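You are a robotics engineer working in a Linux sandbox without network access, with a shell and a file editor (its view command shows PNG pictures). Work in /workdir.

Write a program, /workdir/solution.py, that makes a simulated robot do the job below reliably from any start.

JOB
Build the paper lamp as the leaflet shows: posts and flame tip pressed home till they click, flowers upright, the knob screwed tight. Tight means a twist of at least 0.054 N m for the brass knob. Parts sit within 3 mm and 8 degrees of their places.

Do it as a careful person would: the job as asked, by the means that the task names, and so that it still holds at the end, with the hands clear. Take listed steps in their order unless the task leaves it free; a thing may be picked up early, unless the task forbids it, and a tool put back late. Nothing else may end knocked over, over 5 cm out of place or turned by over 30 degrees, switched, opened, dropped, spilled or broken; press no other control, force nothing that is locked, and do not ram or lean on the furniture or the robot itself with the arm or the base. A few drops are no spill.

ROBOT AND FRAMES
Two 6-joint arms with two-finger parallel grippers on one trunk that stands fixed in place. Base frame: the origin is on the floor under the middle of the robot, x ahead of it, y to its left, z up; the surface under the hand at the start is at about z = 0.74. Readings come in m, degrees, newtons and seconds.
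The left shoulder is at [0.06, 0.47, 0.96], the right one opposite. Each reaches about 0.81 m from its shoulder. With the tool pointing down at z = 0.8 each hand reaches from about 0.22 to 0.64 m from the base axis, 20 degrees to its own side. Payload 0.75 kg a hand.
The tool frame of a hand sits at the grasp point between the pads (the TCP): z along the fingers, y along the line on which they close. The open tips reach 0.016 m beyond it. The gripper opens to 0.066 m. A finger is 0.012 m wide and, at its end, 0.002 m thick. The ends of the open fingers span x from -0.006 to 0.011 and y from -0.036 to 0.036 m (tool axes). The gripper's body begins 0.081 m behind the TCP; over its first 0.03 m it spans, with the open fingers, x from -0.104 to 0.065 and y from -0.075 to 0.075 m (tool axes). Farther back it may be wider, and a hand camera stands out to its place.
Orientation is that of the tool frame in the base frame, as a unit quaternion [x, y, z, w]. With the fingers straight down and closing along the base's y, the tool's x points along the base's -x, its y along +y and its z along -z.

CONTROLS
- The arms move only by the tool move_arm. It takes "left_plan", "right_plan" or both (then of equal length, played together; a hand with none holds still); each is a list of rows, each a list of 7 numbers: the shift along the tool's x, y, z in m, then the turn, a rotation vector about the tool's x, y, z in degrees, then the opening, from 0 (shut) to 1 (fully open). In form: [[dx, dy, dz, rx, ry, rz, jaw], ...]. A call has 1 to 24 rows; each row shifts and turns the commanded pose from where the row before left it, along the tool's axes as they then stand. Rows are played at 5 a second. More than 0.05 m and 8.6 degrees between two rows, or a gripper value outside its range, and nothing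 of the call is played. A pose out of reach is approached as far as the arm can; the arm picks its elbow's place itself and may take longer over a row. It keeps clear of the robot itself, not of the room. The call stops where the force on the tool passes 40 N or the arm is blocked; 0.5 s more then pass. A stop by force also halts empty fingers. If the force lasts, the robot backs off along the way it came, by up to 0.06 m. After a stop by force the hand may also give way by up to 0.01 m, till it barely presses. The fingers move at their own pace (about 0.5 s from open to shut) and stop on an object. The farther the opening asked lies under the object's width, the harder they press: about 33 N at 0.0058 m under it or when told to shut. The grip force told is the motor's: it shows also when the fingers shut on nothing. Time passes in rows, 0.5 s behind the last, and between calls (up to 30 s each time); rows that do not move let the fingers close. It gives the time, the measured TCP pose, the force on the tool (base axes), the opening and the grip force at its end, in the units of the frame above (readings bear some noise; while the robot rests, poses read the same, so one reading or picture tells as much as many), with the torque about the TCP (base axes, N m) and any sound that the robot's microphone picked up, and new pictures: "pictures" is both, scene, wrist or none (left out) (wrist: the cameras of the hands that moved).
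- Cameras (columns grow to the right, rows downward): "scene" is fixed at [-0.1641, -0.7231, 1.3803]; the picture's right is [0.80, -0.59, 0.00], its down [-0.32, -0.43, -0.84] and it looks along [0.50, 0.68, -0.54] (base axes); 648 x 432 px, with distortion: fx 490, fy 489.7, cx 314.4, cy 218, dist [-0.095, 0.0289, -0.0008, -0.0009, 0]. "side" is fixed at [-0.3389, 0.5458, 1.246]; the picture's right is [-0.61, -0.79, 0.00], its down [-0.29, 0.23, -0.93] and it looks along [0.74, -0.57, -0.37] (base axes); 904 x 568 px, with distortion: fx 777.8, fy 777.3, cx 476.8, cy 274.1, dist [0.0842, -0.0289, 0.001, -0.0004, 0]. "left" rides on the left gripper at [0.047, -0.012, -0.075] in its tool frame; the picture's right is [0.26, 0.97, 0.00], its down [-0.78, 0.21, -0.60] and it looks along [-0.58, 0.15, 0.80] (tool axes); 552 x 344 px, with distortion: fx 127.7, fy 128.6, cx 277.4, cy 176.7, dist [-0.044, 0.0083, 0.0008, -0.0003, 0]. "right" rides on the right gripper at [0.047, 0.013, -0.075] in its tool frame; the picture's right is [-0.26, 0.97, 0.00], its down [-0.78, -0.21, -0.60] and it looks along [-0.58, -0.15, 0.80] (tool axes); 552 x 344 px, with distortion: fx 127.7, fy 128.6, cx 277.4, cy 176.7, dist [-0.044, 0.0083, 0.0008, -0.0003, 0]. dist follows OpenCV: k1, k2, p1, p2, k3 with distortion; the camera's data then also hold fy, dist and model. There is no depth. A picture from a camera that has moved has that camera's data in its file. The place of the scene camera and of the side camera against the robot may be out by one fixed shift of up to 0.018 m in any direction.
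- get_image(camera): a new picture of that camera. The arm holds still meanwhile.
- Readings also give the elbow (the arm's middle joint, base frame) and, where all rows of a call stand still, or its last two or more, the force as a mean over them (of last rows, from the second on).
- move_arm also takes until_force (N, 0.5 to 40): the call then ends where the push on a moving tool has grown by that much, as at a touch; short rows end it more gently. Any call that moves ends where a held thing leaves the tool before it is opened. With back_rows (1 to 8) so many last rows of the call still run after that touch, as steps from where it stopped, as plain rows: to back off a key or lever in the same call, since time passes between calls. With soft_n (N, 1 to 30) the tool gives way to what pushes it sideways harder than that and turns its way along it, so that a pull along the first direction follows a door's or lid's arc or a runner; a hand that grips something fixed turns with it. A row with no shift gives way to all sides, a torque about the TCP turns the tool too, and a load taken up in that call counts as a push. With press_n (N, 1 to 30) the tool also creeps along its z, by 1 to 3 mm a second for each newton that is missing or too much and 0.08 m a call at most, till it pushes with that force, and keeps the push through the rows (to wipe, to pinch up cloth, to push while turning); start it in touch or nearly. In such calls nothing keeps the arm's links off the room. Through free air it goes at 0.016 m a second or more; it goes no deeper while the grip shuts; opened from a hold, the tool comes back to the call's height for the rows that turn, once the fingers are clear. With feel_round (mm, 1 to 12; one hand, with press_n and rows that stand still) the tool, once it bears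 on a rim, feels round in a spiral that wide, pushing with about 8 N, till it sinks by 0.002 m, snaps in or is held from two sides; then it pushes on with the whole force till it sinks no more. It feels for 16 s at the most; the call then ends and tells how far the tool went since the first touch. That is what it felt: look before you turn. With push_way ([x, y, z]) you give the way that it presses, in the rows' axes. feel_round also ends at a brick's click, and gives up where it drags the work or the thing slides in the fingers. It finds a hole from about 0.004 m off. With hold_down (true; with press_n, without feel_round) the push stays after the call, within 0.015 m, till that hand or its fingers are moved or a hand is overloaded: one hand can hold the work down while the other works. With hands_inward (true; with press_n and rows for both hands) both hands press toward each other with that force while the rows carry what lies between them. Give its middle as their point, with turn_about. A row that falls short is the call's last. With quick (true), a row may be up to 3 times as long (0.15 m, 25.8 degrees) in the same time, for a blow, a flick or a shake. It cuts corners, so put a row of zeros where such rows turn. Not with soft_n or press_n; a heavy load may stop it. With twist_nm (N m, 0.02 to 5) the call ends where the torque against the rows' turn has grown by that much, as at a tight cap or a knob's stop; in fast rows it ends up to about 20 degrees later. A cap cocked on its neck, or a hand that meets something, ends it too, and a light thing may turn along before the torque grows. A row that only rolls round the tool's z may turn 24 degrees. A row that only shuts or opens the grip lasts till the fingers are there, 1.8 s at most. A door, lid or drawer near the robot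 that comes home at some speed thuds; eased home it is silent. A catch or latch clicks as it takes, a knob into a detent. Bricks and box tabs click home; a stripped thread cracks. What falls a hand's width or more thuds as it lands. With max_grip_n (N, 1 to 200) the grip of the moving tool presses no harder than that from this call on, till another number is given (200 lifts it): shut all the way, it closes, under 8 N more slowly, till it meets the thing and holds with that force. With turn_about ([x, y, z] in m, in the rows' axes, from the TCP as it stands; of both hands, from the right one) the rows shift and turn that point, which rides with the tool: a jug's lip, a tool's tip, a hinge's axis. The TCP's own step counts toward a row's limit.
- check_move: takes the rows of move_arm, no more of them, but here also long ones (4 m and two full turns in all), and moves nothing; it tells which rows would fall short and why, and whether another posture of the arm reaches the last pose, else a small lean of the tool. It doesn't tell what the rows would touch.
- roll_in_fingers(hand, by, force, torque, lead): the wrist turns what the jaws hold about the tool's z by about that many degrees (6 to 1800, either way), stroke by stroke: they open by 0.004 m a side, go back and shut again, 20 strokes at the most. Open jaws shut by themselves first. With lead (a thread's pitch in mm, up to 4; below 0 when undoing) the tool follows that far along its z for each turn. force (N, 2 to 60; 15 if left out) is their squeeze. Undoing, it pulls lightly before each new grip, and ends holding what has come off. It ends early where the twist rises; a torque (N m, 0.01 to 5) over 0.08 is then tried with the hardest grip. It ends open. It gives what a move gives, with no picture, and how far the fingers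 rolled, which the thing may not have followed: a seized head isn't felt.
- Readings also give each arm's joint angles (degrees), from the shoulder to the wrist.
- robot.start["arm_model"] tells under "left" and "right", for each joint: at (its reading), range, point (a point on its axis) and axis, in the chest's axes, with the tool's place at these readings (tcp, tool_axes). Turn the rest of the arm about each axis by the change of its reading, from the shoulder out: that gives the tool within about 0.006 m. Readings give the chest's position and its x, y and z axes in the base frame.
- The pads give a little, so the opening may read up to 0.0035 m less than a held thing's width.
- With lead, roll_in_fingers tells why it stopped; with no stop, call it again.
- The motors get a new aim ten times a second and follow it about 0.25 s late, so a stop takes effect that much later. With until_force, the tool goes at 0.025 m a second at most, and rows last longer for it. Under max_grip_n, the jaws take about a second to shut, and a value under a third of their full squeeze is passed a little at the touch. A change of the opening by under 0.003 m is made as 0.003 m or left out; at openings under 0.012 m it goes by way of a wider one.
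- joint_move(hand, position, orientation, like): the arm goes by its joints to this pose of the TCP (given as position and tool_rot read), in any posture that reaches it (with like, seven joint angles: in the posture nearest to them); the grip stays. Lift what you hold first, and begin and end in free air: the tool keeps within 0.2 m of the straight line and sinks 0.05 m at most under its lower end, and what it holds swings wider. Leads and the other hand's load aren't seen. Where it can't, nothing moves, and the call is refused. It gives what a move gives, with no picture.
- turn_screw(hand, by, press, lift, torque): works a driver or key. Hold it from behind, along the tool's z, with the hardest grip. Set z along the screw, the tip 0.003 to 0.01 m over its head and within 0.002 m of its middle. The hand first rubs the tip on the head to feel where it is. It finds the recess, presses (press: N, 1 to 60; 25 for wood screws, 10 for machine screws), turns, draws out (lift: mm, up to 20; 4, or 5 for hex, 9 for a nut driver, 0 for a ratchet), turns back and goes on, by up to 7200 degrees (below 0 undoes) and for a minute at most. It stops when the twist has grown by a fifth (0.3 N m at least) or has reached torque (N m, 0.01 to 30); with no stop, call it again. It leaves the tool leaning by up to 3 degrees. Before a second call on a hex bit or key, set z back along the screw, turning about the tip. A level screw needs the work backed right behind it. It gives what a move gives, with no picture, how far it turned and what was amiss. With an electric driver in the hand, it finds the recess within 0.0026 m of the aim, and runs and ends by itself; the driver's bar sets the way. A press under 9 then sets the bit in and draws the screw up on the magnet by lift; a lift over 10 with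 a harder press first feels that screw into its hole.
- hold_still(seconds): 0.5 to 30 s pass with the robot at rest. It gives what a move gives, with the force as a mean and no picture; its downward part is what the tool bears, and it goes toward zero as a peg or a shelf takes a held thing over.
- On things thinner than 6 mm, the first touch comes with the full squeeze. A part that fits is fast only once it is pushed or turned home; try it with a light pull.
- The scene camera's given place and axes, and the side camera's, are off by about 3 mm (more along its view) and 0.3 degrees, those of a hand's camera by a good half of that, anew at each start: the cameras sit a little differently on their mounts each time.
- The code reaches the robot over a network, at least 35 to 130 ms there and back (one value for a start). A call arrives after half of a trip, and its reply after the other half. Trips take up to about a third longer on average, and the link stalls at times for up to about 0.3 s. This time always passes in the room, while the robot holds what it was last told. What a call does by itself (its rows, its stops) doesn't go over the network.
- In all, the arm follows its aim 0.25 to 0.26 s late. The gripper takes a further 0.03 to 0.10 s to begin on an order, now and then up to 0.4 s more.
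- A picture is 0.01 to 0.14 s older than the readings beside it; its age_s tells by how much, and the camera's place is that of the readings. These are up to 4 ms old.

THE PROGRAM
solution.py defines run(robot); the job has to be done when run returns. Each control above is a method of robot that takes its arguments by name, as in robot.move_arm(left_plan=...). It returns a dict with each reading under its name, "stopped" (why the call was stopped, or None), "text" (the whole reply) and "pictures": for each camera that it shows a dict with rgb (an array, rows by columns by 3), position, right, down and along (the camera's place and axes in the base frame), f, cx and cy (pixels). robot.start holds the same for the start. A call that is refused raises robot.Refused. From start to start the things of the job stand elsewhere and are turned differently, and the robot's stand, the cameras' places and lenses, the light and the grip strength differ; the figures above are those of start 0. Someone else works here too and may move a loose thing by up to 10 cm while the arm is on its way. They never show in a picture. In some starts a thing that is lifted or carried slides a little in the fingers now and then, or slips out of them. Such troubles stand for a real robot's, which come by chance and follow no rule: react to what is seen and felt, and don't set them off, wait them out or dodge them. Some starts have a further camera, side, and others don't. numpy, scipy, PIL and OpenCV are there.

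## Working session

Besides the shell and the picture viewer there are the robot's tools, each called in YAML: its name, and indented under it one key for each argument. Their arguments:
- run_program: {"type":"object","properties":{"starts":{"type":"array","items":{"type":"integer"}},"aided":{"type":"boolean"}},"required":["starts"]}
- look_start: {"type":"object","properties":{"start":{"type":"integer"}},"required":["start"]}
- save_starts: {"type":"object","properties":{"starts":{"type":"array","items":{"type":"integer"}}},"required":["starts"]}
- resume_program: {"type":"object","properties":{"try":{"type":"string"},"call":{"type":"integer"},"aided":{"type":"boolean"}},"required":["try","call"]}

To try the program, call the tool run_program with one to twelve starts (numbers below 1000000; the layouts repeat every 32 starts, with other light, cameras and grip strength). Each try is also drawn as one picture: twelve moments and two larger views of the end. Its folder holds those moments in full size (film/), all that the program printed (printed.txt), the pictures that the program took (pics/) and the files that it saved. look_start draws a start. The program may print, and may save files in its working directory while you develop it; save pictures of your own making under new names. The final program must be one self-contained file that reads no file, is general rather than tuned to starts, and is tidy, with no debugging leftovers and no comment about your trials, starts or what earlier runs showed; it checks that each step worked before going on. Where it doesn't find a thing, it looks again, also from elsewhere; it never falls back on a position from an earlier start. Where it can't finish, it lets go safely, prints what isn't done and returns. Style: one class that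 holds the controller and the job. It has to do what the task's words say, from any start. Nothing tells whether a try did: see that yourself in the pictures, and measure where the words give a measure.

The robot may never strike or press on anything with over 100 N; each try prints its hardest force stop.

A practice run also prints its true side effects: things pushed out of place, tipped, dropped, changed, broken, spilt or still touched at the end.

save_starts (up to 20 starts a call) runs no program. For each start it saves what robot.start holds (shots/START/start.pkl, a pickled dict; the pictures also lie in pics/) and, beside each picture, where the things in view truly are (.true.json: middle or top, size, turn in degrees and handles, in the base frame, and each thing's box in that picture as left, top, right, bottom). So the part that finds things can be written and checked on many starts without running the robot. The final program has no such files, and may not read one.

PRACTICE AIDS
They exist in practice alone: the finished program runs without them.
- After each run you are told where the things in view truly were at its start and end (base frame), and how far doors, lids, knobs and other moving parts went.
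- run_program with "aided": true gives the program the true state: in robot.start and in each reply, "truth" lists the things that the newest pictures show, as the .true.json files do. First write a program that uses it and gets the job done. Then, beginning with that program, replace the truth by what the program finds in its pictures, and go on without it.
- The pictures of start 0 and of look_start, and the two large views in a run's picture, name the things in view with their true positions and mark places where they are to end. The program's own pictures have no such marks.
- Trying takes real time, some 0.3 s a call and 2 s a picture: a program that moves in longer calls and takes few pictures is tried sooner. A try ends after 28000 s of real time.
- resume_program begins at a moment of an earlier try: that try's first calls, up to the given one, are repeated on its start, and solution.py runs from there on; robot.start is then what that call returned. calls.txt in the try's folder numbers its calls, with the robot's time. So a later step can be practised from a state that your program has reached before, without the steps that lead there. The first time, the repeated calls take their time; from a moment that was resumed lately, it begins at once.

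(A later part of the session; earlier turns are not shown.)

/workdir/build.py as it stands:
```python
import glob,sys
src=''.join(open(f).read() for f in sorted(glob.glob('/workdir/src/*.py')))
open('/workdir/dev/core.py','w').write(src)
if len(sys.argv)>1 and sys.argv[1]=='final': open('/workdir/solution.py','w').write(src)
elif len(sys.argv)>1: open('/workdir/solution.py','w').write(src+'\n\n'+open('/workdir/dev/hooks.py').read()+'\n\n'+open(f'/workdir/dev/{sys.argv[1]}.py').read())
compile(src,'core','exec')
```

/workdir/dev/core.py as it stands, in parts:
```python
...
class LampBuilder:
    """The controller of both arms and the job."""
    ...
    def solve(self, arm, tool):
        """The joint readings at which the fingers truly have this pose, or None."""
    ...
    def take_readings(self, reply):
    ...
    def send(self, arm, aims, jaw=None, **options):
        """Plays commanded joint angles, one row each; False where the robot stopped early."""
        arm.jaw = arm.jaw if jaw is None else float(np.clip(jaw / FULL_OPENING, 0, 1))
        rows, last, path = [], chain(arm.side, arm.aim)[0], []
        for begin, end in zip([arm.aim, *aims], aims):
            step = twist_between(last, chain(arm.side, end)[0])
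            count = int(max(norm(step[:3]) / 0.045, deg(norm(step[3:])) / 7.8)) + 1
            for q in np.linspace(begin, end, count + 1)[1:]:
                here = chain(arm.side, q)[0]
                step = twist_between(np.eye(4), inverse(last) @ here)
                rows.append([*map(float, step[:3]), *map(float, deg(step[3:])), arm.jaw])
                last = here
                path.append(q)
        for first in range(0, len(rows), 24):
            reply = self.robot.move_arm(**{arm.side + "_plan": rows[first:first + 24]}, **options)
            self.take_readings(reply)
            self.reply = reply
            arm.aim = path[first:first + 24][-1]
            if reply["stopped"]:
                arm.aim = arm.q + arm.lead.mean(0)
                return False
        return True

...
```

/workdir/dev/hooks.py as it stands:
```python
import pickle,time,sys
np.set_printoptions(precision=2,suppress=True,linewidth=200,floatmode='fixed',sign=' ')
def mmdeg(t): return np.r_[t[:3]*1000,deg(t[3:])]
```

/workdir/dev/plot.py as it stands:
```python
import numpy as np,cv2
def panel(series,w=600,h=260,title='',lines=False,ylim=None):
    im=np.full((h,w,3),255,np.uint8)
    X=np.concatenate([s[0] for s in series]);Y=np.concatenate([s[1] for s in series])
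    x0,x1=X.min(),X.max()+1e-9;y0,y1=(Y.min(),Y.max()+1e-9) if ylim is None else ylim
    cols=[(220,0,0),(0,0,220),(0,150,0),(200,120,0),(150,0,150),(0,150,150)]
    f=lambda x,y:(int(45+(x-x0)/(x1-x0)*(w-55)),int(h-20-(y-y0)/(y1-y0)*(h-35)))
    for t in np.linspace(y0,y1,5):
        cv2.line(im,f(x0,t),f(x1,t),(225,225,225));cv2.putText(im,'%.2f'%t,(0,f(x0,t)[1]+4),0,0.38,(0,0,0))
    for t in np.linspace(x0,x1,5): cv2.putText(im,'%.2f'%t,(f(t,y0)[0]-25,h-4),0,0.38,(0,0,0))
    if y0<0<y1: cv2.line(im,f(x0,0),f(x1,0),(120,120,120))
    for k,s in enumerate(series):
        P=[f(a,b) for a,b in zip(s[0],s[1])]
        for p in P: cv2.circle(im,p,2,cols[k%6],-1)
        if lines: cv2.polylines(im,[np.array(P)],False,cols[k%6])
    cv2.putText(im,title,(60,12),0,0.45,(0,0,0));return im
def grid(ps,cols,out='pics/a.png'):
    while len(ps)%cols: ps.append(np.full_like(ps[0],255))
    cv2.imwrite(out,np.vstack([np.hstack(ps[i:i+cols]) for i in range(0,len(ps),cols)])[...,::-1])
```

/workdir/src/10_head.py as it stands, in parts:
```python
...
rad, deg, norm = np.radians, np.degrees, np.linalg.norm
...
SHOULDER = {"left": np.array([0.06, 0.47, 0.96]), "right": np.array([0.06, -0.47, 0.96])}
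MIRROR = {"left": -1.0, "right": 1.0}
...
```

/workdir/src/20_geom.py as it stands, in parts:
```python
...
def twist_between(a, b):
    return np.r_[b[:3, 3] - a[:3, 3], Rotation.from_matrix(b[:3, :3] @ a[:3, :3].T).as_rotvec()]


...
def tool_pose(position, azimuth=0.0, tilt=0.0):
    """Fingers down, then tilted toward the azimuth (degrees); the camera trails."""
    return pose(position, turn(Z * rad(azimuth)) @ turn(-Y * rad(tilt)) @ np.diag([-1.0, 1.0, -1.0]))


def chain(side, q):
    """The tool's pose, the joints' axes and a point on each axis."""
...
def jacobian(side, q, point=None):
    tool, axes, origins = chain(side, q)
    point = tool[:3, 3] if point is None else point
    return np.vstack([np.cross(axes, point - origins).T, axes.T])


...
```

```bash
cd /workdir && python3 -c "
import json,glob
d=json.load(open(glob.glob('shots/0/pics/*scene*.true.json')[0]))
for t in d['things']: print(t)
"; cat runs/006_start2/printed.txt | cut -c1-200 | head -60
```

```text
{'name': 'battery candle', 'centre': [0.251, 0.036, 0.77], 'size': [0.038, 0.038, 0.05], 'yaw': -8.0, 'tilt': 20, 'foot_top_z': [0.739, 0.8], 'box': [249, 234, 273, 260]}
{'name': 'paper pane', 'centre': [0.435, 0.135, 0.815], 'size': [0.09, 0.004, 0.13], 'yaw': 0.0, 'tilt': 0, 'foot_top_z': [0.75, 0.88], 'box': [287, 155, 320, 205]}
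{'name': 'paper pane', 'centre': [0.435, 0.183, 0.815], 'size': [0.09, 0.004, 0.13], 'yaw': 0.0, 'tilt': 0, 'foot_top_z': [0.75, 0.88], 'box': [276, 148, 308, 196]}
{'name': 'paper pane', 'centre': [0.435, 0.231, 0.815], 'size': [0.09, 0.004, 0.13], 'yaw': 0.0, 'tilt': 0, 'foot_top_z': [0.75, 0.88], 'box': [265, 142, 297, 189]}
{'name': 'paper pane', 'centre': [0.435, 0.279, 0.815], 'size': [0.09, 0.004, 0.13], 'yaw': 0.0, 'tilt': 0, 'foot_top_z': [0.75, 0.88], 'box': [256, 136, 286, 181]}
{'name': 'lattice lid', 'centre': [0.431, -0.398, 0.758], 'size': [0.128, 0.128, 0.02], 'yaw': 153.0, 'tilt': 0, 'foot_top_z': [0.748, 0.768], 'box': [430, 303, 531, 370]}
{'name': 'flame tip', 'centre': [0.267, 0.219, 0.757], 'size': [0.018, 0.018, 0.035], 'yaw': 14.0, 'tilt': 86, 'foot_top_z': [0.747, 0.767], 'box': [222, 206, 235, 215]}
{'name': 'grooved post', 'centre': [0.295, -0.189, 0.766], 'size': [0.016, 0.016, 0.155], 'yaw': -151.0, 'tilt': 90, 'foot_top_z': [0.758, 0.774], 'box': [316, 271, 372, 321]}
{'name': 'grooved post', 'centre': [0.343, -0.189, 0.766], 'size': [0.016, 0.016, 0.155], 'yaw': -151.0, 'tilt': 90, 'foot_top_z': [0.758, 0.774], 'box': [366, 282, 392, 311]}
{'name': 'grooved post', 'centre': [0.391, -0.189, 0.766], 'size': [0.016, 0.016, 0.155], 'yaw': -151.0, 'tilt': 90, 'foot_top_z': [0.758, 0.774], 'box': [366, 259, 411, 300]}
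{'name': 'grooved post', 'centre': [0.439, -0.189, 0.766], 'size': [0.016, 0.016, 0.155], 'yaw': -151.0, 'tilt': 90, 'foot_top_z': [0.758, 0.774], 'box': [370, 245, 429, 291]}
{'name': 'brass knob', 'centre': [0.395, 0.351, 0.759], 'size': [0.028, 0.028, 0.022], 'yaw': 153.0, 'tilt': 0, 'foot_top_z': [0.748, 0.77], 'box': [242, 170, 252, 181]}
{'name': 'lamp base', 'centre': [0.42, 0.0, 0.762], 'size': [0.132, 0.132, 0.029], 'yaw': -90.0, 'tilt': 0, 'foot_top_z': [0.748, 0.777], 'box': [293, 211, 375, 257]}
{'name': 'grey craft board', 'centre': [0.385, 0.0, 0.758], 'size': [0.88, 0.24, 0.036], 'yaw': -90.0, 'tilt': 0, 'foot_top_z': [0.74, 0.776], 'box': [190, 160, 523, 403]}
{'name': 'calculator clear button', 'centre': [0.541, 0.19, 0.756], 'handles': [[0.541, 0.19, 0.757]], 'moves': 'slides', 'axis': [0.0, 0.0, -1.0], 'now': -0.0, 'shut_open': [0.0, 0.002]}
{'name': 'calculator zero button', 'centre': [0.541, 0.163, 0.756], 'handles': [[0.541, 0.163, 0.757]], 'moves': 'slides', 'axis': [0.0, 0.0, -1.0], 'now': -0.0, 'shut_open': [0.0, 0.002]}
right (-0.06, -0.12, 0.9) 4.78 0.70 | 1.41 0.33 | 2.01 0.43 | 1.52 0.31 [-0.08 -1.08 -0.50 -0.13 -0.80 -0.22] [ 0.20  0.22  0.91  0.22  0.17  0.02]
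   look right 2277 0.87 [-1.51  1.13  3.08  0.53  0.18  2.38]
right (-0.06, -0.08, 0.85) 4.31 0.35 | 1.15 0.27 | 2.67 0.09 | 1.47 0.03 [-0.14 -1.22 -0.58 -0.05 -0.56 -0.15] [ 0.20  0.22  0.67  0.30  0.27 -0.07]
   look right 2568 0.88 [-1.32 -3.39 -1.37 -0.09  0.20  0.05]
right (-0.04, -0.2, 0.82) 1.46 0.57 | 4.02 0.56 | 1.24 0.45 | 0.88 0.28 [-0.14 -1.17 -0.13 -0.36 -0.11 -0.21] [ 0.25  0.34  0.28  0.15 -0.08  0.26]
   look right 2117 0.74 [-1.61 -1.71  0.34  0.02  0.54  0.03]
right (-0.03, -0.2, 0.82) 2.42 0.46 | 0.93 0.35 | 1.16 0.40 | 0.92 0.32 [-0.12 -1.17 -0.15 -0.78 -0.08 -0.00] [ 0.27  0.34  0.34  0.15  0.01  0.47]
   look right 2117 0.76 [ 0.83 -2.06 -0.27  0.21 -0.16 -0.14]
right (-0.03, -0.14, 0.81) 3.68 0.33 | 1.40 0.40 | 1.59 0.17 | 0.85 0.06 [-0.11 -1.25 -0.12 -0.77 -0.12  0.30] [ 0.20  0.25  0.34 -0.33 -0.01  0.44]
   look right 2097 0.71 [ 0.56 -0.10 -0.04  0.11  0.12  0.08]
right (-0.05, -0.04, 0.83) 2.91 0.37 | 2.09 0.57 | 1.04 0.10 | 1.68 0.57 [-0.10 -1.44 -0.12 -0.53 -0.34 -0.10] [ 0.20  0.25  0.79 -0.09 -0.07  0.20]
   look right 1702 0.81 [-0.47  0.28 -0.46 -0.15 -0.01  0.12]
right (0.02, -0.04, 0.83) 1.17 0.43 | 0.73 0.41 | 3.38 0.34 | 0.77 0.19 [-0.10 -1.44  0.12 -0.53 -0.64 -0.15] [ 0.20  0.25  1.09  0.03 -0.07 -0.03]
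   look right 799 0.70 [ 0.67  0.04  0.08 -0.16 -0.08 -0.16]
right (0.03, -0.02, 0.84) 6.00 0.85 | 4.70 0.33 | 1.06 0.21 | 3.94 0.57 [-0.15 -1.44  0.03 -0.29 -0.37 -0.40] [ 0.20  0.25  1.00  0.28 -0.23 -0.03]
   look right 1649 0.83 [ 0.57 -0.70 -0.42  0.15 -0.15 -0.09]
right (-0.06, -0.3, 0.82) 1.50 0.73 | 3.00 0.41 | 1.19 0.32 | 4.19 0.53 [-0.06 -1.20 -0.27 -0.60 -0.13 -0.16] [ 0.07  0.56  1.00  0.04 -0.02  0.18]
   look right 1481 0.82 [-0.92  0.14 -0.11 -0.06 -0.08  0.05]
right (-0.03, -0.1, 0.83) 1.24 0.49 | 4.11 0.59 | 2.02 0.22 | 1.24 0.16 [ 0.01 -1.34  0.08 -0.45 -0.17 -0.16] [ 0.21  0.35  0.53 -0.16 -0.15  0.12]
   look right 2238 0.84 [-0.11  0.33  0.18 -0.06 -0.09  0.12]
0.05 0.0499 0.0
   look right 2176 0.83 [-0.06 -0.08 -0.24 -0.01  0.02 -0.07]
0.033 0.0331 0.1
   look right 2171 0.80 [-0.08  0.04 -0.04 -0.02 -0.03  0.04]
0.016 0.016 0.1
   look right 2095 0.81 [-0.00 -0.09  0.13 -0.01  0.06 -0.00]
0.0 0.0 19.4
   look right 2090 0.82 [-0.02  0.05  0.04 -0.03 -0.08 -0.00]
0.066 0.0659 0.0
   look right 2209 0.82 [-0.10  0.03 -0.12 -0.01 -0.03  0.01]
[-0.08 -0.04  0.20  0.43 -0.00 -2.06] [ 1.77  3.87 -3.06] [-0.37 -0.13 -0.52] [ 1.94  0.21  0.22]
left (-0.1, 0.36, 0.92) 1.02 0.37 | 1.25 0.38 | 1.22 0.38 | 1.72 0.31 [-0.14 -0.61 -0.76 -0.72 -0.01  0.04] [ 0.22  0.38  0.28  0.06  0.33  0.55]
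   look left 2474 0.94 [ 1.65  2.86 -2.45  2.19 -0.29 -2.95]
left (-0.11, 0.36, 0.84) 3.97 0.79 | 2.47 0.59 | 1.27 0.30 | 1.20 0.34 [-0.27 -0.68 -0.76 -1.10 -0.11  0.28] [ 0.22  0.38  0.39  0.06  0.33  0.87]
   look left 1653 0.92 [ 0.83 -1.17 -0.95 -0.12 -0.11  0.16]
left (-0.11, 0.2, 0.84) 1.27 0.74 | 1.82 0.78 | 1.10 0.24 | 1.49 0.64 [-0.24 -0.77 -0.76 -0.62 -0.01  0.23] [ 0.12  0.30  0.34 -0.23  0.09  0.84]
   look left 2025 0.93 [ 0.35  0.42 -1.72 -0.65 -0.14  0.09]
left (-0.1, 0.1, 0.85) 2.49 0.26 | 1.88 0.48 | 0.87 0.50 | 0.83 0.47 [-0.23 -0.89 -0.52 -0.47 -0.15  0.15] [ 0.31  0.36  0.45  0.22 -0.13  0.47]
   look left 2141 0.94 [ 1.38 -0.03  0.58 -0.10  0.29  0.04]
left (-0.06, 0.0, 0.85) 2.72 0.56 | 2.15 0.19 | 1.49 0.34 | 0.36 0.20 [-0.05 -1.09 -0.36 -0.23 -0.13 -0.01] [ 0.10  0.36  0.34  0.32 -0.05  0.25]
   look left 1455 0.81 [ 0.09 -0.18  0.15 -0.36  0.02 -0.45]
left (-0.03, 0.2, 0.92) 1.33 0.49 | 1.14 0.40 | 1.14 0.40 | 0.43 0.40 [-0.10 -1.04 -0.43 -0.47 -0.13 -0.24] [ 0.13  0.53  0.34  0.08  0.03  0.49]
   look left 2394 0.96 [ 0.24  0.17 -0.31 -0.01  0.18 -0.15]
left (-0.01, 0.16, 0.91) 0.89 0.14 | 1.13 0.28 | 2.02 0.22 | 0.63 0.24 [-0.07 -0.82 -0.59 -0.68 -0.13 -0.34] [ 0.22  0.54  0.15  0.11  0.42  0.65]
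   look left 1039 0.97 [ 0.54  0.31 -0.14 -0.01  0.13 -0.06]
left (-0.1, 0.3, 0.88) 0.59 0.34 | 0.79 0.28 | 1.36 0.38 | 1.88 0.63 [-0.07 -0.77 -0.58 -0.65  0.10 -0.10] [ 0.29  0.43  0.12 -0.13  0.41  0.44]
   look left 2745 0.95 [ 0.75 -0.23  0.63  0.02  0.23 -0.06]
0.05 0.0499 0.0
   look left 2711 0.94 [ 0.42 -0.12  0.28  0.03  0.16  0.02]
0.033 0.0331 0.1
   look left 2596 0.93 [ 0.04  0.06  0.00 -0.04 -0.03 -0.01]
0.016 0.016 0.1
   look left 2601 0.94 [ 0.17 -0.02  0.11  0.03  0.09  0.05]
0.0 0.0 19.4
   look left 2542 0.93 [-0.00  0.22 -0.05  0.04 -0.07 -0.03]
0.066 0.0659 0.0
   look left 2727 0.94 [ 0.37 -0.10  0.17 -0.01  0.18 -0.03]
[ 0.78  0.20 -0.28 -2.04  0.44 -0.95] [-1.20  1.48  3.03] [-0.19 -0.37  0.24] [ 1.00 -0.38  0.60]
```

```bash
cd /workdir && cat start0/pics/000_right.json; cat > dev/e2.py <<'EOF'
def run(robot):
    j=LampBuilder(robot)
    j.board=np.array([t for t in robot.start['truth'] if t['name']=='lamp base'][0]['centre'][:2]); B=np.r_[j.board,0]
    log=[]; arm=j.right
    def rec(tag): log.append(dict(tag=tag,t=j.reply['time_s'],aim=arm.aim.copy(),q=arm.q.copy(),raw={k:v for k,v in j.reply.items() if k not in('pictures','truth')}))
    def hold(s,tag):
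        j.reply=robot.hold_still(seconds=s); j.take_readings(j.reply); rec(tag)
    q=j.solve(j.left,tool_pose([0.3,0.35,1.03],-20,0)); j.send(j.left,[q])
    rng=np.random.default_rng(1)
    for n,T in enumerate([tool_pose(B+(-0.06,-0.06,0.92),45,50),tool_pose(B+(-0.1,-0.19,0.90),0,0)]):
        q=j.solve(arm,T); j.send(arm,[q]); rec('go%d'%n)
        for k in range(4): hold(0.5,'h%d'%n)
        for k in range(3): hold(5,'h%d'%n)
        for d in [1]*14+[-1]*28+[1]*14:
            j.send(arm,[arm.aim+rad(0.1)*d]); rec('stair%d'%n)
        for k in range(3): hold(0.5,'hs%d'%n)
        for k in range(3): hold(5,'hs%d'%n)
        for k in range(40):
            j.send(arm,[q+rad(rng.uniform(-1,1,6))*[0.6,1.2,1.2,1,0.8,0.8]]); rec('rand%d'%n)
            if k%4==0: hold(0.5,'randh%d'%n)
    pickle.dump(log,open('log.pkl','wb'))
EOF
python3 build.py e2
```

```text
{"position": [0.3002, -0.0544, 1.099], "right": [0.2505, 0.968, -0.0184], "down": [0.7833, -0.1915, 0.5914], "along": [0.5689, -0.1626, -0.8061], "f": 127.7, "cx": 277.4, "cy": 176.7, "fy": 128.6, "dist": [-0.044, 0.0083, 0.0008, -0.0003, 0], "model": "radial", "age_s": 0.036}
```

run_program:
  starts: [2]
  aided: true

```text
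start 2: the program crashed; ended at 2 s after 2 calls; force stops 0; side effects: none; picture: runs/007_start2/film.png
truly, at the start (base frame, m): battery candle middle [0.345, 0.002, 0.773], turned -124.0 degrees; paper pane middle [0.485, 0.185, 0.815], turned 0.0 degrees; paper pane middle [0.485, 0.233, 0.815], turned 0.0 degrees; paper pane middle [0.485, 0.281, 0.815], turned 0.0 degrees; paper pane middle [0.485, 0.329, 0.815], turned 0.0 degrees; lattice lid middle [0.387, -0.313, 0.758], turned 14.0 degrees; flame tip middle [0.338, 0.067, 0.757], turned -55.0 degrees; grooved post middle [0.345, -0.139, 0.766], turned -144.0 degrees; grooved post middle [0.393, -0.139, 0.766], turned -144.0 degrees; grooved post middle [0.441, -0.139, 0.766], turned -144.0 degrees; grooved post middle [0.489, -0.139, 0.766], turned -144.0 degrees; brass knob middle [0.302, 0.223, 0.751], turned 45.0 degrees; grey craft board middle [0.435, 0.05, 0.758], turned -90.0 degrees; lamp base middle [0.47, 0.05, 0.762], turned -90.0 degrees; calculator plus button middle [0.591, 0.159, 0.756], slid to -0.0 (shut 0.0, open 0.002); calculator equals button middle [0.591, 0.186, 0.756], slid to -0.0 (shut 0.0, open 0.002)
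truly, at the end (base frame, m): battery candle middle [0.345, 0.002, 0.773], turned -124.0 degrees; paper pane middle [0.485, 0.185, 0.815], turned 0.0 degrees; paper pane middle [0.485, 0.233, 0.815], turned 0.0 degrees; paper pane middle [0.485, 0.281, 0.815], turned 0.0 degrees; paper pane middle [0.485, 0.329, 0.815], turned 0.0 degrees; lattice lid middle [0.387, -0.313, 0.758], turned 14.0 degrees; flame tip middle [0.338, 0.067, 0.757], turned -55.0 degrees; grooved post middle [0.345, -0.139, 0.766], turned -144.0 degrees; grooved post middle [0.393, -0.139, 0.766], turned -144.0 degrees; grooved post middle [0.441, -0.139, 0.766], turned -144.0 degrees; grooved post middle [0.489, -0.139, 0.766], turned -144.0 degrees; brass knob middle [0.302, 0.223, 0.751], turned 45.0 degrees; lamp base middle [0.47, 0.05, 0.762], turned -90.0 degrees; grey craft board middle [0.435, 0.05, 0.758], turned -90.0 degrees; lamp leaflet middle [0.679, -0.18, 0.873], turned -90.0 degrees; calculator clear button middle [0.591, 0.24, 0.756], slid to -0.0 (shut 0.0, open 0.002)
truly, parts that move: calculator plus button slides from 0 (shut) to 2 (open) mm: -0 at the start, -0 to -0 on the way, -0 at the end; calculator equals button slides from 0 (shut) to 2 (open) mm: -0 at the start, -0 to -0 on the way, -0 at the end; calculator clear button slides from 0 (shut) to 2 (open) mm: -0 at the start, -0 to -0 on the way, -0 at the end
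Traceback (most recent call last):
  File "solution.py", line 636, in run
    q=j.solve(arm,T); j.send(arm,[q]); rec('go%d'%n)
                      ~~~~~~^^^^^^^^^
  File "solution.py", line 575, in send
    reply = self.robot.move_arm(**{arm.side + "_plan": rows[first:first + 24]}, **options)
Refused: row 8 steps farther than a row can; nothing moved
```

```bash
cd /workdir && python3 - <<'EOF'
s=open('src/60_arm.py').read()
s=s.replace("""            step = twist_between(last, chain(arm.side, end)[0])
            count = int(max(norm(step[:3]) / 0.045, deg(norm(step[3:])) / 7.8)) + 1
""","""            rates = np.array([jacobian(arm.side, q) @ (end - begin) for q in np.linspace(begin, end, 5)])
            count = int(max(norm(rates[:, :3], axis=1).max() / 0.045, deg(norm(rates[:, 3:], axis=1).max()) / 7.8)) + 1
""")
open('src/60_arm.py','w').write(s)
EOF
python3 build.py e2
```

```text
(no output)
```

run_program:
  starts: [2]
  aided: true

```text
start 2: the program ran to its end; ended at 267 s after 241 calls; force stops 0; side effects: none; picture: runs/008_start2/film.png
truly, at the start (base frame, m): battery candle middle [0.345, 0.002, 0.773], turned -124.0 degrees; paper pane middle [0.485, 0.185, 0.815], turned 0.0 degrees; paper pane middle [0.485, 0.233, 0.815], turned 0.0 degrees; paper pane middle [0.485, 0.281, 0.815], turned 0.0 degrees; paper pane middle [0.485, 0.329, 0.815], turned 0.0 degrees; lattice lid middle [0.387, -0.313, 0.758], turned 14.0 degrees; flame tip middle [0.338, 0.067, 0.757], turned -55.0 degrees; grooved post middle [0.345, -0.139, 0.766], turned -144.0 degrees; grooved post middle [0.393, -0.139, 0.766], turned -144.0 degrees; grooved post middle [0.441, -0.139, 0.766], turned -144.0 degrees; grooved post middle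 [0.489, -0.139, 0.766], turned -144.0 degrees; brass knob middle [0.302, 0.223, 0.751], turned 45.0 degrees; grey craft board middle [0.435, 0.05, 0.758], turned -90.0 degrees; lamp base middle [0.47, 0.05, 0.762], turned -90.0 degrees; calculator plus button middle [0.591, 0.159, 0.756], slid to -0.0 (shut 0.0, open 0.002); calculator equals button middle [0.591, 0.186, 0.756], slid to -0.0 (shut 0.0, open 0.002)
truly, at the end (base frame, m): battery candle middle [0.345, 0.002, 0.773], turned -124.0 degrees; paper pane middle [0.485, 0.185, 0.815], turned 0.0 degrees; paper pane middle [0.485, 0.233, 0.815], turned 0.0 degrees; paper pane middle [0.485, 0.281, 0.815], turned 0.0 degrees; paper pane middle [0.485, 0.329, 0.815], turned 0.0 degrees; lattice lid middle [0.387, -0.313, 0.758], turned 14.0 degrees; flame tip middle [0.338, 0.067, 0.757], turned -55.0 degrees; grooved post middle [0.345, -0.139, 0.766], turned -144.0 degrees; grooved post middle [0.393, -0.139, 0.766], turned -144.0 degrees; grooved post middle [0.441, -0.139, 0.766], turned -144.0 degrees; grooved post middle [0.489, -0.139, 0.766], turned -144.0 degrees; brass knob middle [0.302, 0.223, 0.751], turned 45.0 degrees; lamp base middle [0.47, 0.05, 0.762], turned -90.0 degrees; grey craft board middle [0.435, 0.05, 0.758], turned -90.0 degrees; lamp leaflet middle [0.679, -0.18, 0.873], turned -90.0 degrees; shop receipt middle [0.65, 0.065, 0.741], its own corners [[0.588, 0.091, 0.74], [0.592, 0.031, 0.74], [0.712, 0.039, 0.74], [0.708, 0.099, 0.741]], 100% lying open
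truly, parts that move: calculator plus button slides from 0 (shut) to 2 (open) mm: -0 at the start, -0 to -0 on the way, -0 at the end; calculator equals button slides from 0 (shut) to 2 (open) mm: -0 at the start, -0 to -0 on the way, -0 at the end; calculator clear button slides from 0 (shut) to 2 (open) mm: -0 at the start, -0 to -0 on the way, -0 at the end
```

```bash
cd /workdir && cat > dev/t12.py <<'EOF'
import pickle,numpy as np,sys
sys.path.insert(0,'dev')
from plot import *
L=pickle.load(open('runs/008_start2/log.pkl','rb'))
print(L[3]['raw'])
ps=[]
for n in '01':
    E=[e for e in L if e['tag'].endswith(n)]
    t=np.array([e['t'] for e in E]);A=np.degrees([e['aim'] for e in E]);Q=np.degrees([e['q'] for e in E])
    m=np.array([not e['tag'].startswith('rand') for e in E])
    for k in range(6): ps.append(panel([(t[m],A[m,k]-A[0,k]),(t[m],Q[m,k]-A[0,k])],600,240,'pose %s joint %d'%(n,k),True))
grid(ps,3)
EOF
python3 dev/t12.py
```

```text
{'stopped': None, 'text': 'time_s: 7.7\nleft_position: [0.3001, 0.3479, 1.029]\nleft_tool_rot: [0.173, 0.985, -0.003, -0.003]\nleft_contact_force: [6.9, -4.6, 3.3]\nleft_mean force: [6.59, -4.1, 3.17]\nleft_moment: [0.19, 0.16, 0.0]\nleft_width: 0.0659\nleft_finger_force: 0.2\nleft_joint angles: [26.6, -16.4, 0.0, 113.3, 0.4, 83.4, 6.6]\nleft_elbow: [0.0348, 0.4821, 1.2649]\nright_position: [0.4131, -0.0096, 0.9275]\nright_tool_rot: [-0.343, 0.835, 0.163, 0.397]\nright_contact_force: [-0.3, -0.1, 2.8]\nright_mean force: [0.11, 0.98, 3.37]\nright_moment: [-0.16, 0.07, -0.19]\nright_width: 0.0659\nright_finger_force: 0.0\nright_joint angles: [55.4, 23.2, 0.0, 98.7, -47.4, 11.4, 53.6]\nright_elbow: [0.158, -0.3281, 1.2119]\nchest position: [0.0001, -0.0001, 0.9602]\nchest axes: [[1.0, 0.0, 0.0], [0.0, 1.0, 0.0], [0.0, 0.0, 1.0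]]', 'time_s': 7.7, 'left_position': [0.3001, 0.3479, 1.029], 'left_tool_rot': [0.173, 0.985, -0.003, -0.003], 'left_contact_force': [6.9, -4.6, 3.3], 'left_mean force': [6.59, -4.1, 3.17], 'left_moment': [0.19, 0.16, 0.0], 'left_width': 0.0659, 'left_finger_force': 0.2, 'left_joint angles': [26.6, -16.4, 0.0, 113.3, 0.4, 83.4, 6.6], 'left_elbow': [0.0348, 0.4821, 1.2649], 'right_position': [0.4131, -0.0096, 0.9275], 'right_tool_rot': [-0.343, 0.835, 0.163, 0.397], 'right_contact_force': [-0.3, -0.1, 2.8], 'right_mean force': [0.11, 0.98, 3.37], 'right_moment': [-0.16, 0.07, -0.19], 'right_width': 0.0659, 'right_finger_force': 0.0, 'right_joint angles': [55.4, 23.2, 0.0, 98.7, -47.4, 11.4, 53.6], 'right_elbow': [0.158, -0.3281, 1.2119], 'chest position': [0.0001, -0.0001, 0.9602], 'chest axes': [[1.0, 0.0, 0.0], [0.0, 1.0, 0.0], [0.0, 0.0, 1.0]]}
```

View /workdir/pics/a.png

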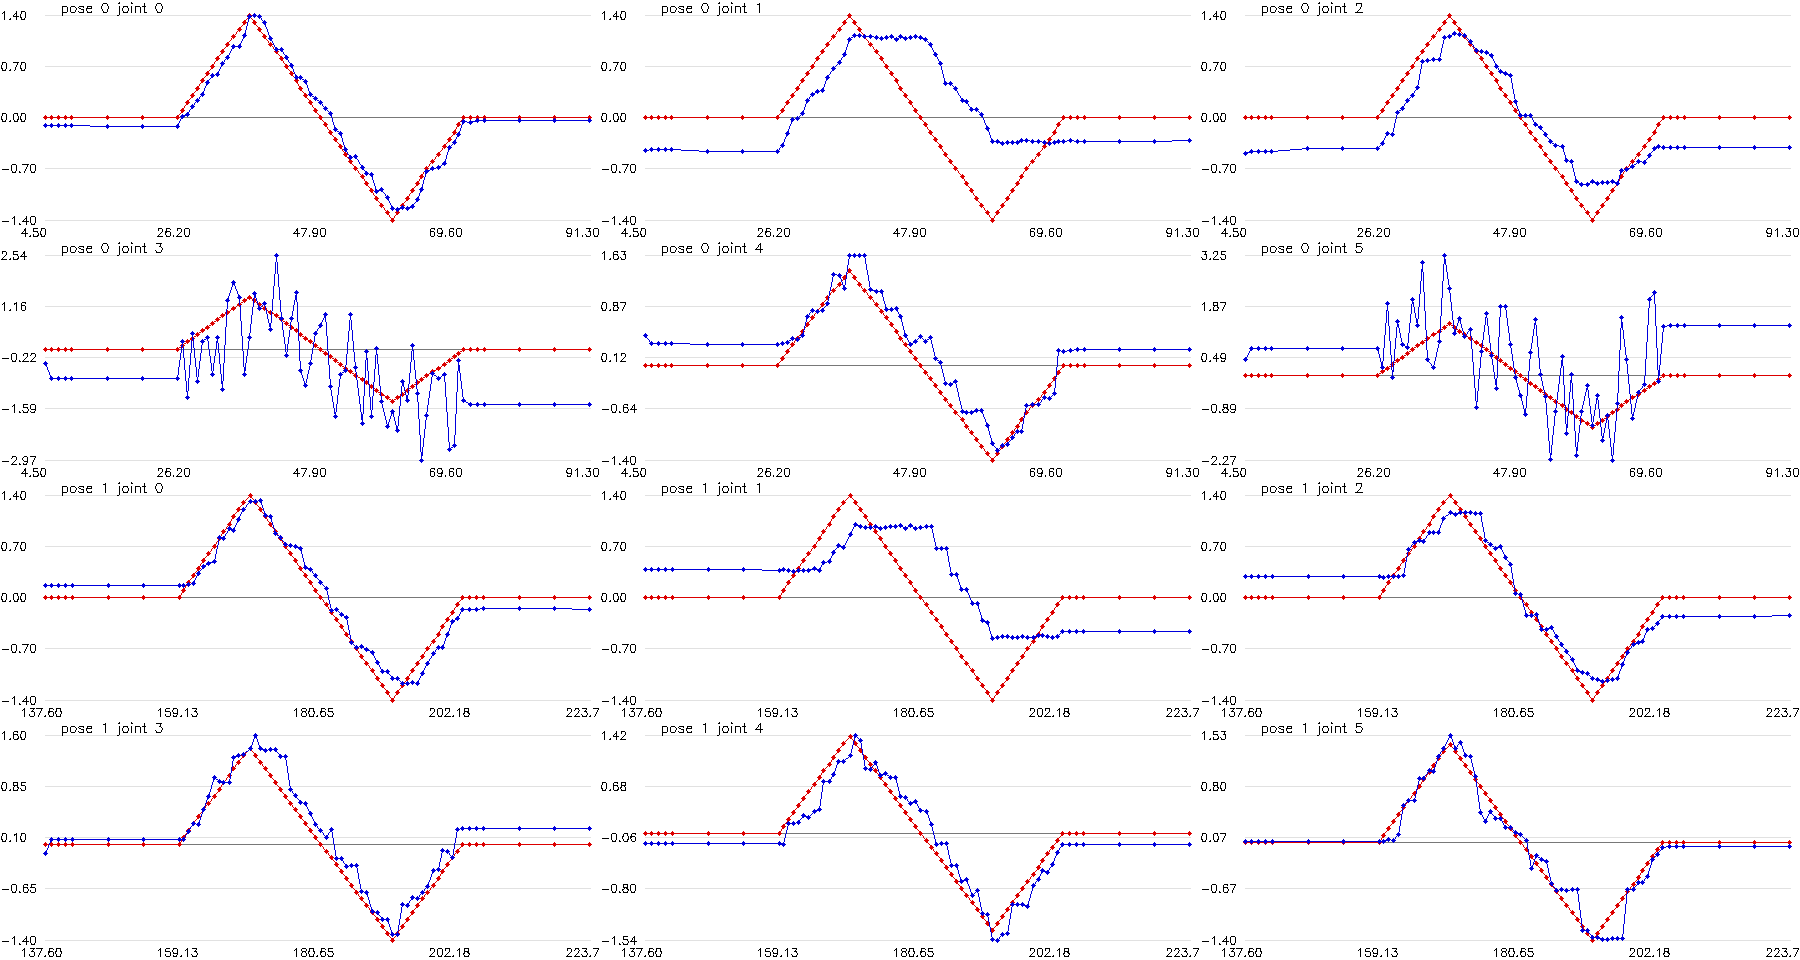

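```bash
cd /workdir && cat > dev/t13.py <<'EOF'
import pickle,numpy as np,sys
sys.path.insert(0,'dev')
from plot import *
from core import *
np.set_printoptions(precision=2,suppress=True,linewidth=200,floatmode='fixed',sign=' ')
L=pickle.load(open('runs/008_start2/log.pkl','rb'))
ps=[]
for n in '01':
    I=[i for i,e in enumerate(L) if e['tag']=='rand'+n]
    A=deg([L[i]['aim'] for i in I]);Q=deg([L[i]['q'] for i in I]);P=deg([L[i-1]['q'] for i in I])
    for k in range(6): ps.append(panel([(A[:,k]-P[:,k],A[:,k]-Q[:,k])],600,240,'pose %s joint %d lead vs asked'%(n,k)))
    for i,e in enumerate(L):
        if e['tag']=='randh'+n: print(n,deg(e['q']-L[i-1]['q']))
grid(ps,3)
L=pickle.load(open('runs/006_start2/log.pkl','rb'))
for a,b in zip(L,L[1:]):
    if np.allclose(a['aim'],b['aim']): print(deg(b['q']-a['q']))
EOF
python3 dev/t13.py
```

```text
0 [-0.00  0.11 -0.12  0.00 -0.01  0.01]
0 [ 0.02 -0.00 -0.01  0.02  0.03  0.02]
0 [-0.00  0.01  0.00  0.09 -0.02 -0.01]
0 [ 0.01 -0.00 -0.01 -0.19  0.01  0.11]
0 [ 0.00 -0.00  0.00 -0.40 -0.00  0.40]
0 [-0.01  0.05 -0.02  0.21 -0.02 -0.09]
0 [-0.03  0.00  0.01  0.33  0.02 -0.17]
0 [-0.03 -0.02  0.05 -0.01 -0.01 -0.00]
0 [-0.05  0.01  0.00 -0.00 -0.10 -0.01]
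0 [ 0.03 -0.08  0.03 -0.37  0.02  0.53]
1 [-0.03 -0.01 -0.17  0.02  0.01  0.02]
1 [ 0.01  0.01 -0.02  0.00  0.07  0.00]
1 [-0.01 -0.00  0.00 -0.01  0.00 -0.00]
1 [-0.22 -0.14  0.02  0.23 -0.17 -0.09]
1 [ 0.03  0.00 -0.01 -0.00 -0.00  0.08]
1 [ 0.00 -0.02  0.02  0.08  0.21  0.10]
1 [-0.04 -0.00  0.01 -0.01 -0.09 -0.01]
1 [-0.03 -0.01  0.00 -0.11  0.10 -0.10]
1 [ 0.00 -0.01  0.01  0.02 -0.01 -0.00]
1 [-0.00  0.01 -0.01 -0.20  0.01  0.02]
[ 0.11  0.28 -0.38 -0.27  0.32  0.09]
[-0.01 -0.00  0.00  0.09  0.01  0.02]
[-0.01  0.01 -0.00 -0.01 -0.40  0.01]
[ 0.09  0.01  0.00 -0.20  0.10  0.16]
[ 0.00 -0.01 -0.00 -0.00  0.00 -0.00]
[ 0.01  0.09 -0.13 -0.08  0.16  0.02]
[-0.01  0.02 -0.03  0.12  0.08 -0.09]
[ 0.02  0.08 -0.09 -0.00  0.12 -0.02]
[ 0.01  0.02 -0.04  0.20  0.07 -0.10]
[ 0.00 -0.01  0.02 -0.31 -0.07  0.19]
```

View /workdir/pics/a.png

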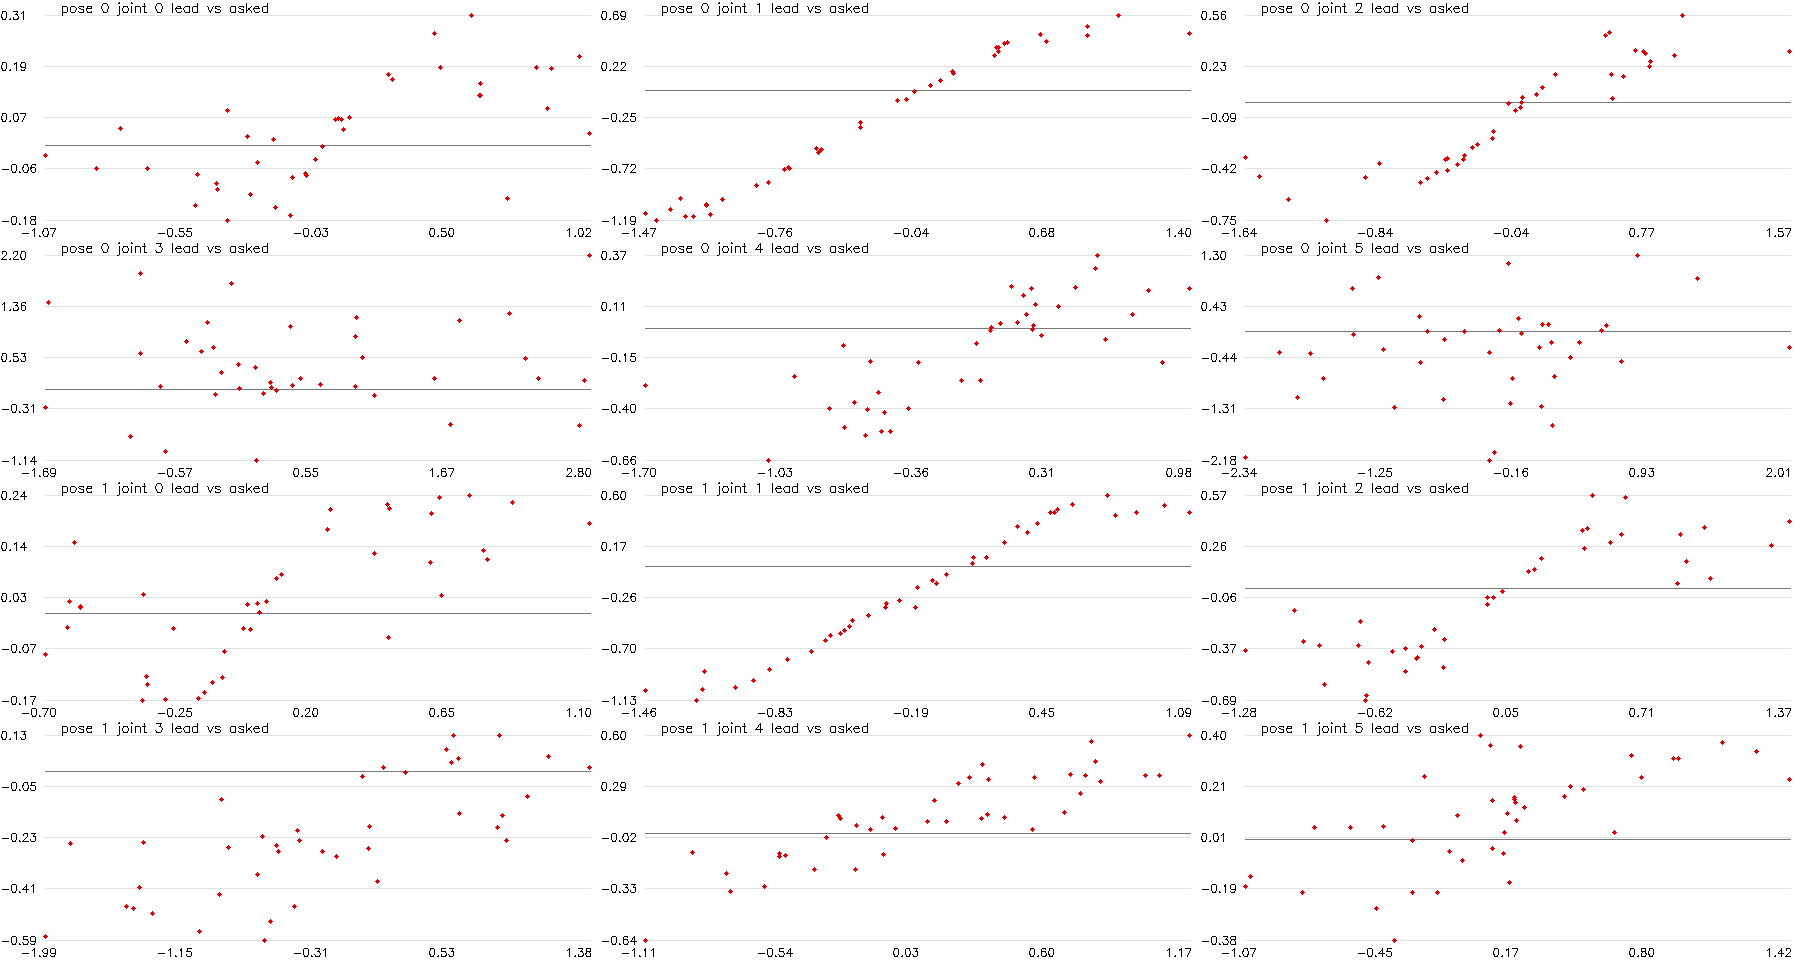

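```bash
cd /workdir && cat > dev/e3.py <<'EOF'
def run(robot):
    j=LampBuilder(robot); log=[]
    def rec(arm,tag): log.append(dict(tag=tag,side=arm.side,t=j.reply['time_s'],aim=arm.aim.copy(),q=arm.q.copy(),stopped=j.reply['stopped'],f=j.reply[arm.side+'_contact_force'],m=j.reply[arm.side+'_moment']))
    def hold(arm,s,tag):
        j.reply=robot.hold_still(seconds=s); j.take_readings(j.reply); rec(arm,tag)
    rng=np.random.default_rng(int(abs(robot.start['left_position'][0])*1e4))
    for arm in j.arms:
        s=MIRROR[arm.side]; j.send(arm,[j.solve(arm,tool_pose([0.25,-0.42*s,1.05],0,0))])
    for arm in j.arms:
        s=MIRROR[arm.side]
        for n in range(26):
            while True:
                a=rad(rng.uniform(15,70))*s; r=rng.uniform(0.25,0.72)
                p=SHOULDER[arm.side]+[r*np.cos(a),r*np.sin(a),rng.uniform(-0.01,0.1)]
                q=j.solve(arm,tool_pose(p,deg(a)+rng.uniform(-60,60),rng.uniform(-20,70)))
                if q is not None and p[0]<0.47 and q[4]>rad(25) and q[2]>rad(30) and abs(q[3])<rad(110): break
            d=rng.choice([-1,1],6)*rad(2)
            j.send(arm,[q]); rec(arm,'go')
            j.send(arm,[q+d/2,q+d]); rec(arm,'a'); hold(arm,0.5,'ah')
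            j.send(arm,[q+d/2,q,q-d/3]); rec(arm,'b'); hold(arm,0.5,'bh')
        j.send(arm,[j.solve(arm,tool_pose([0.25,-0.42*s,1.05],0,0))])
    pickle.dump(log,open('log.pkl','wb'))
EOF
python3 build.py e3
```

```text
(no output)
```

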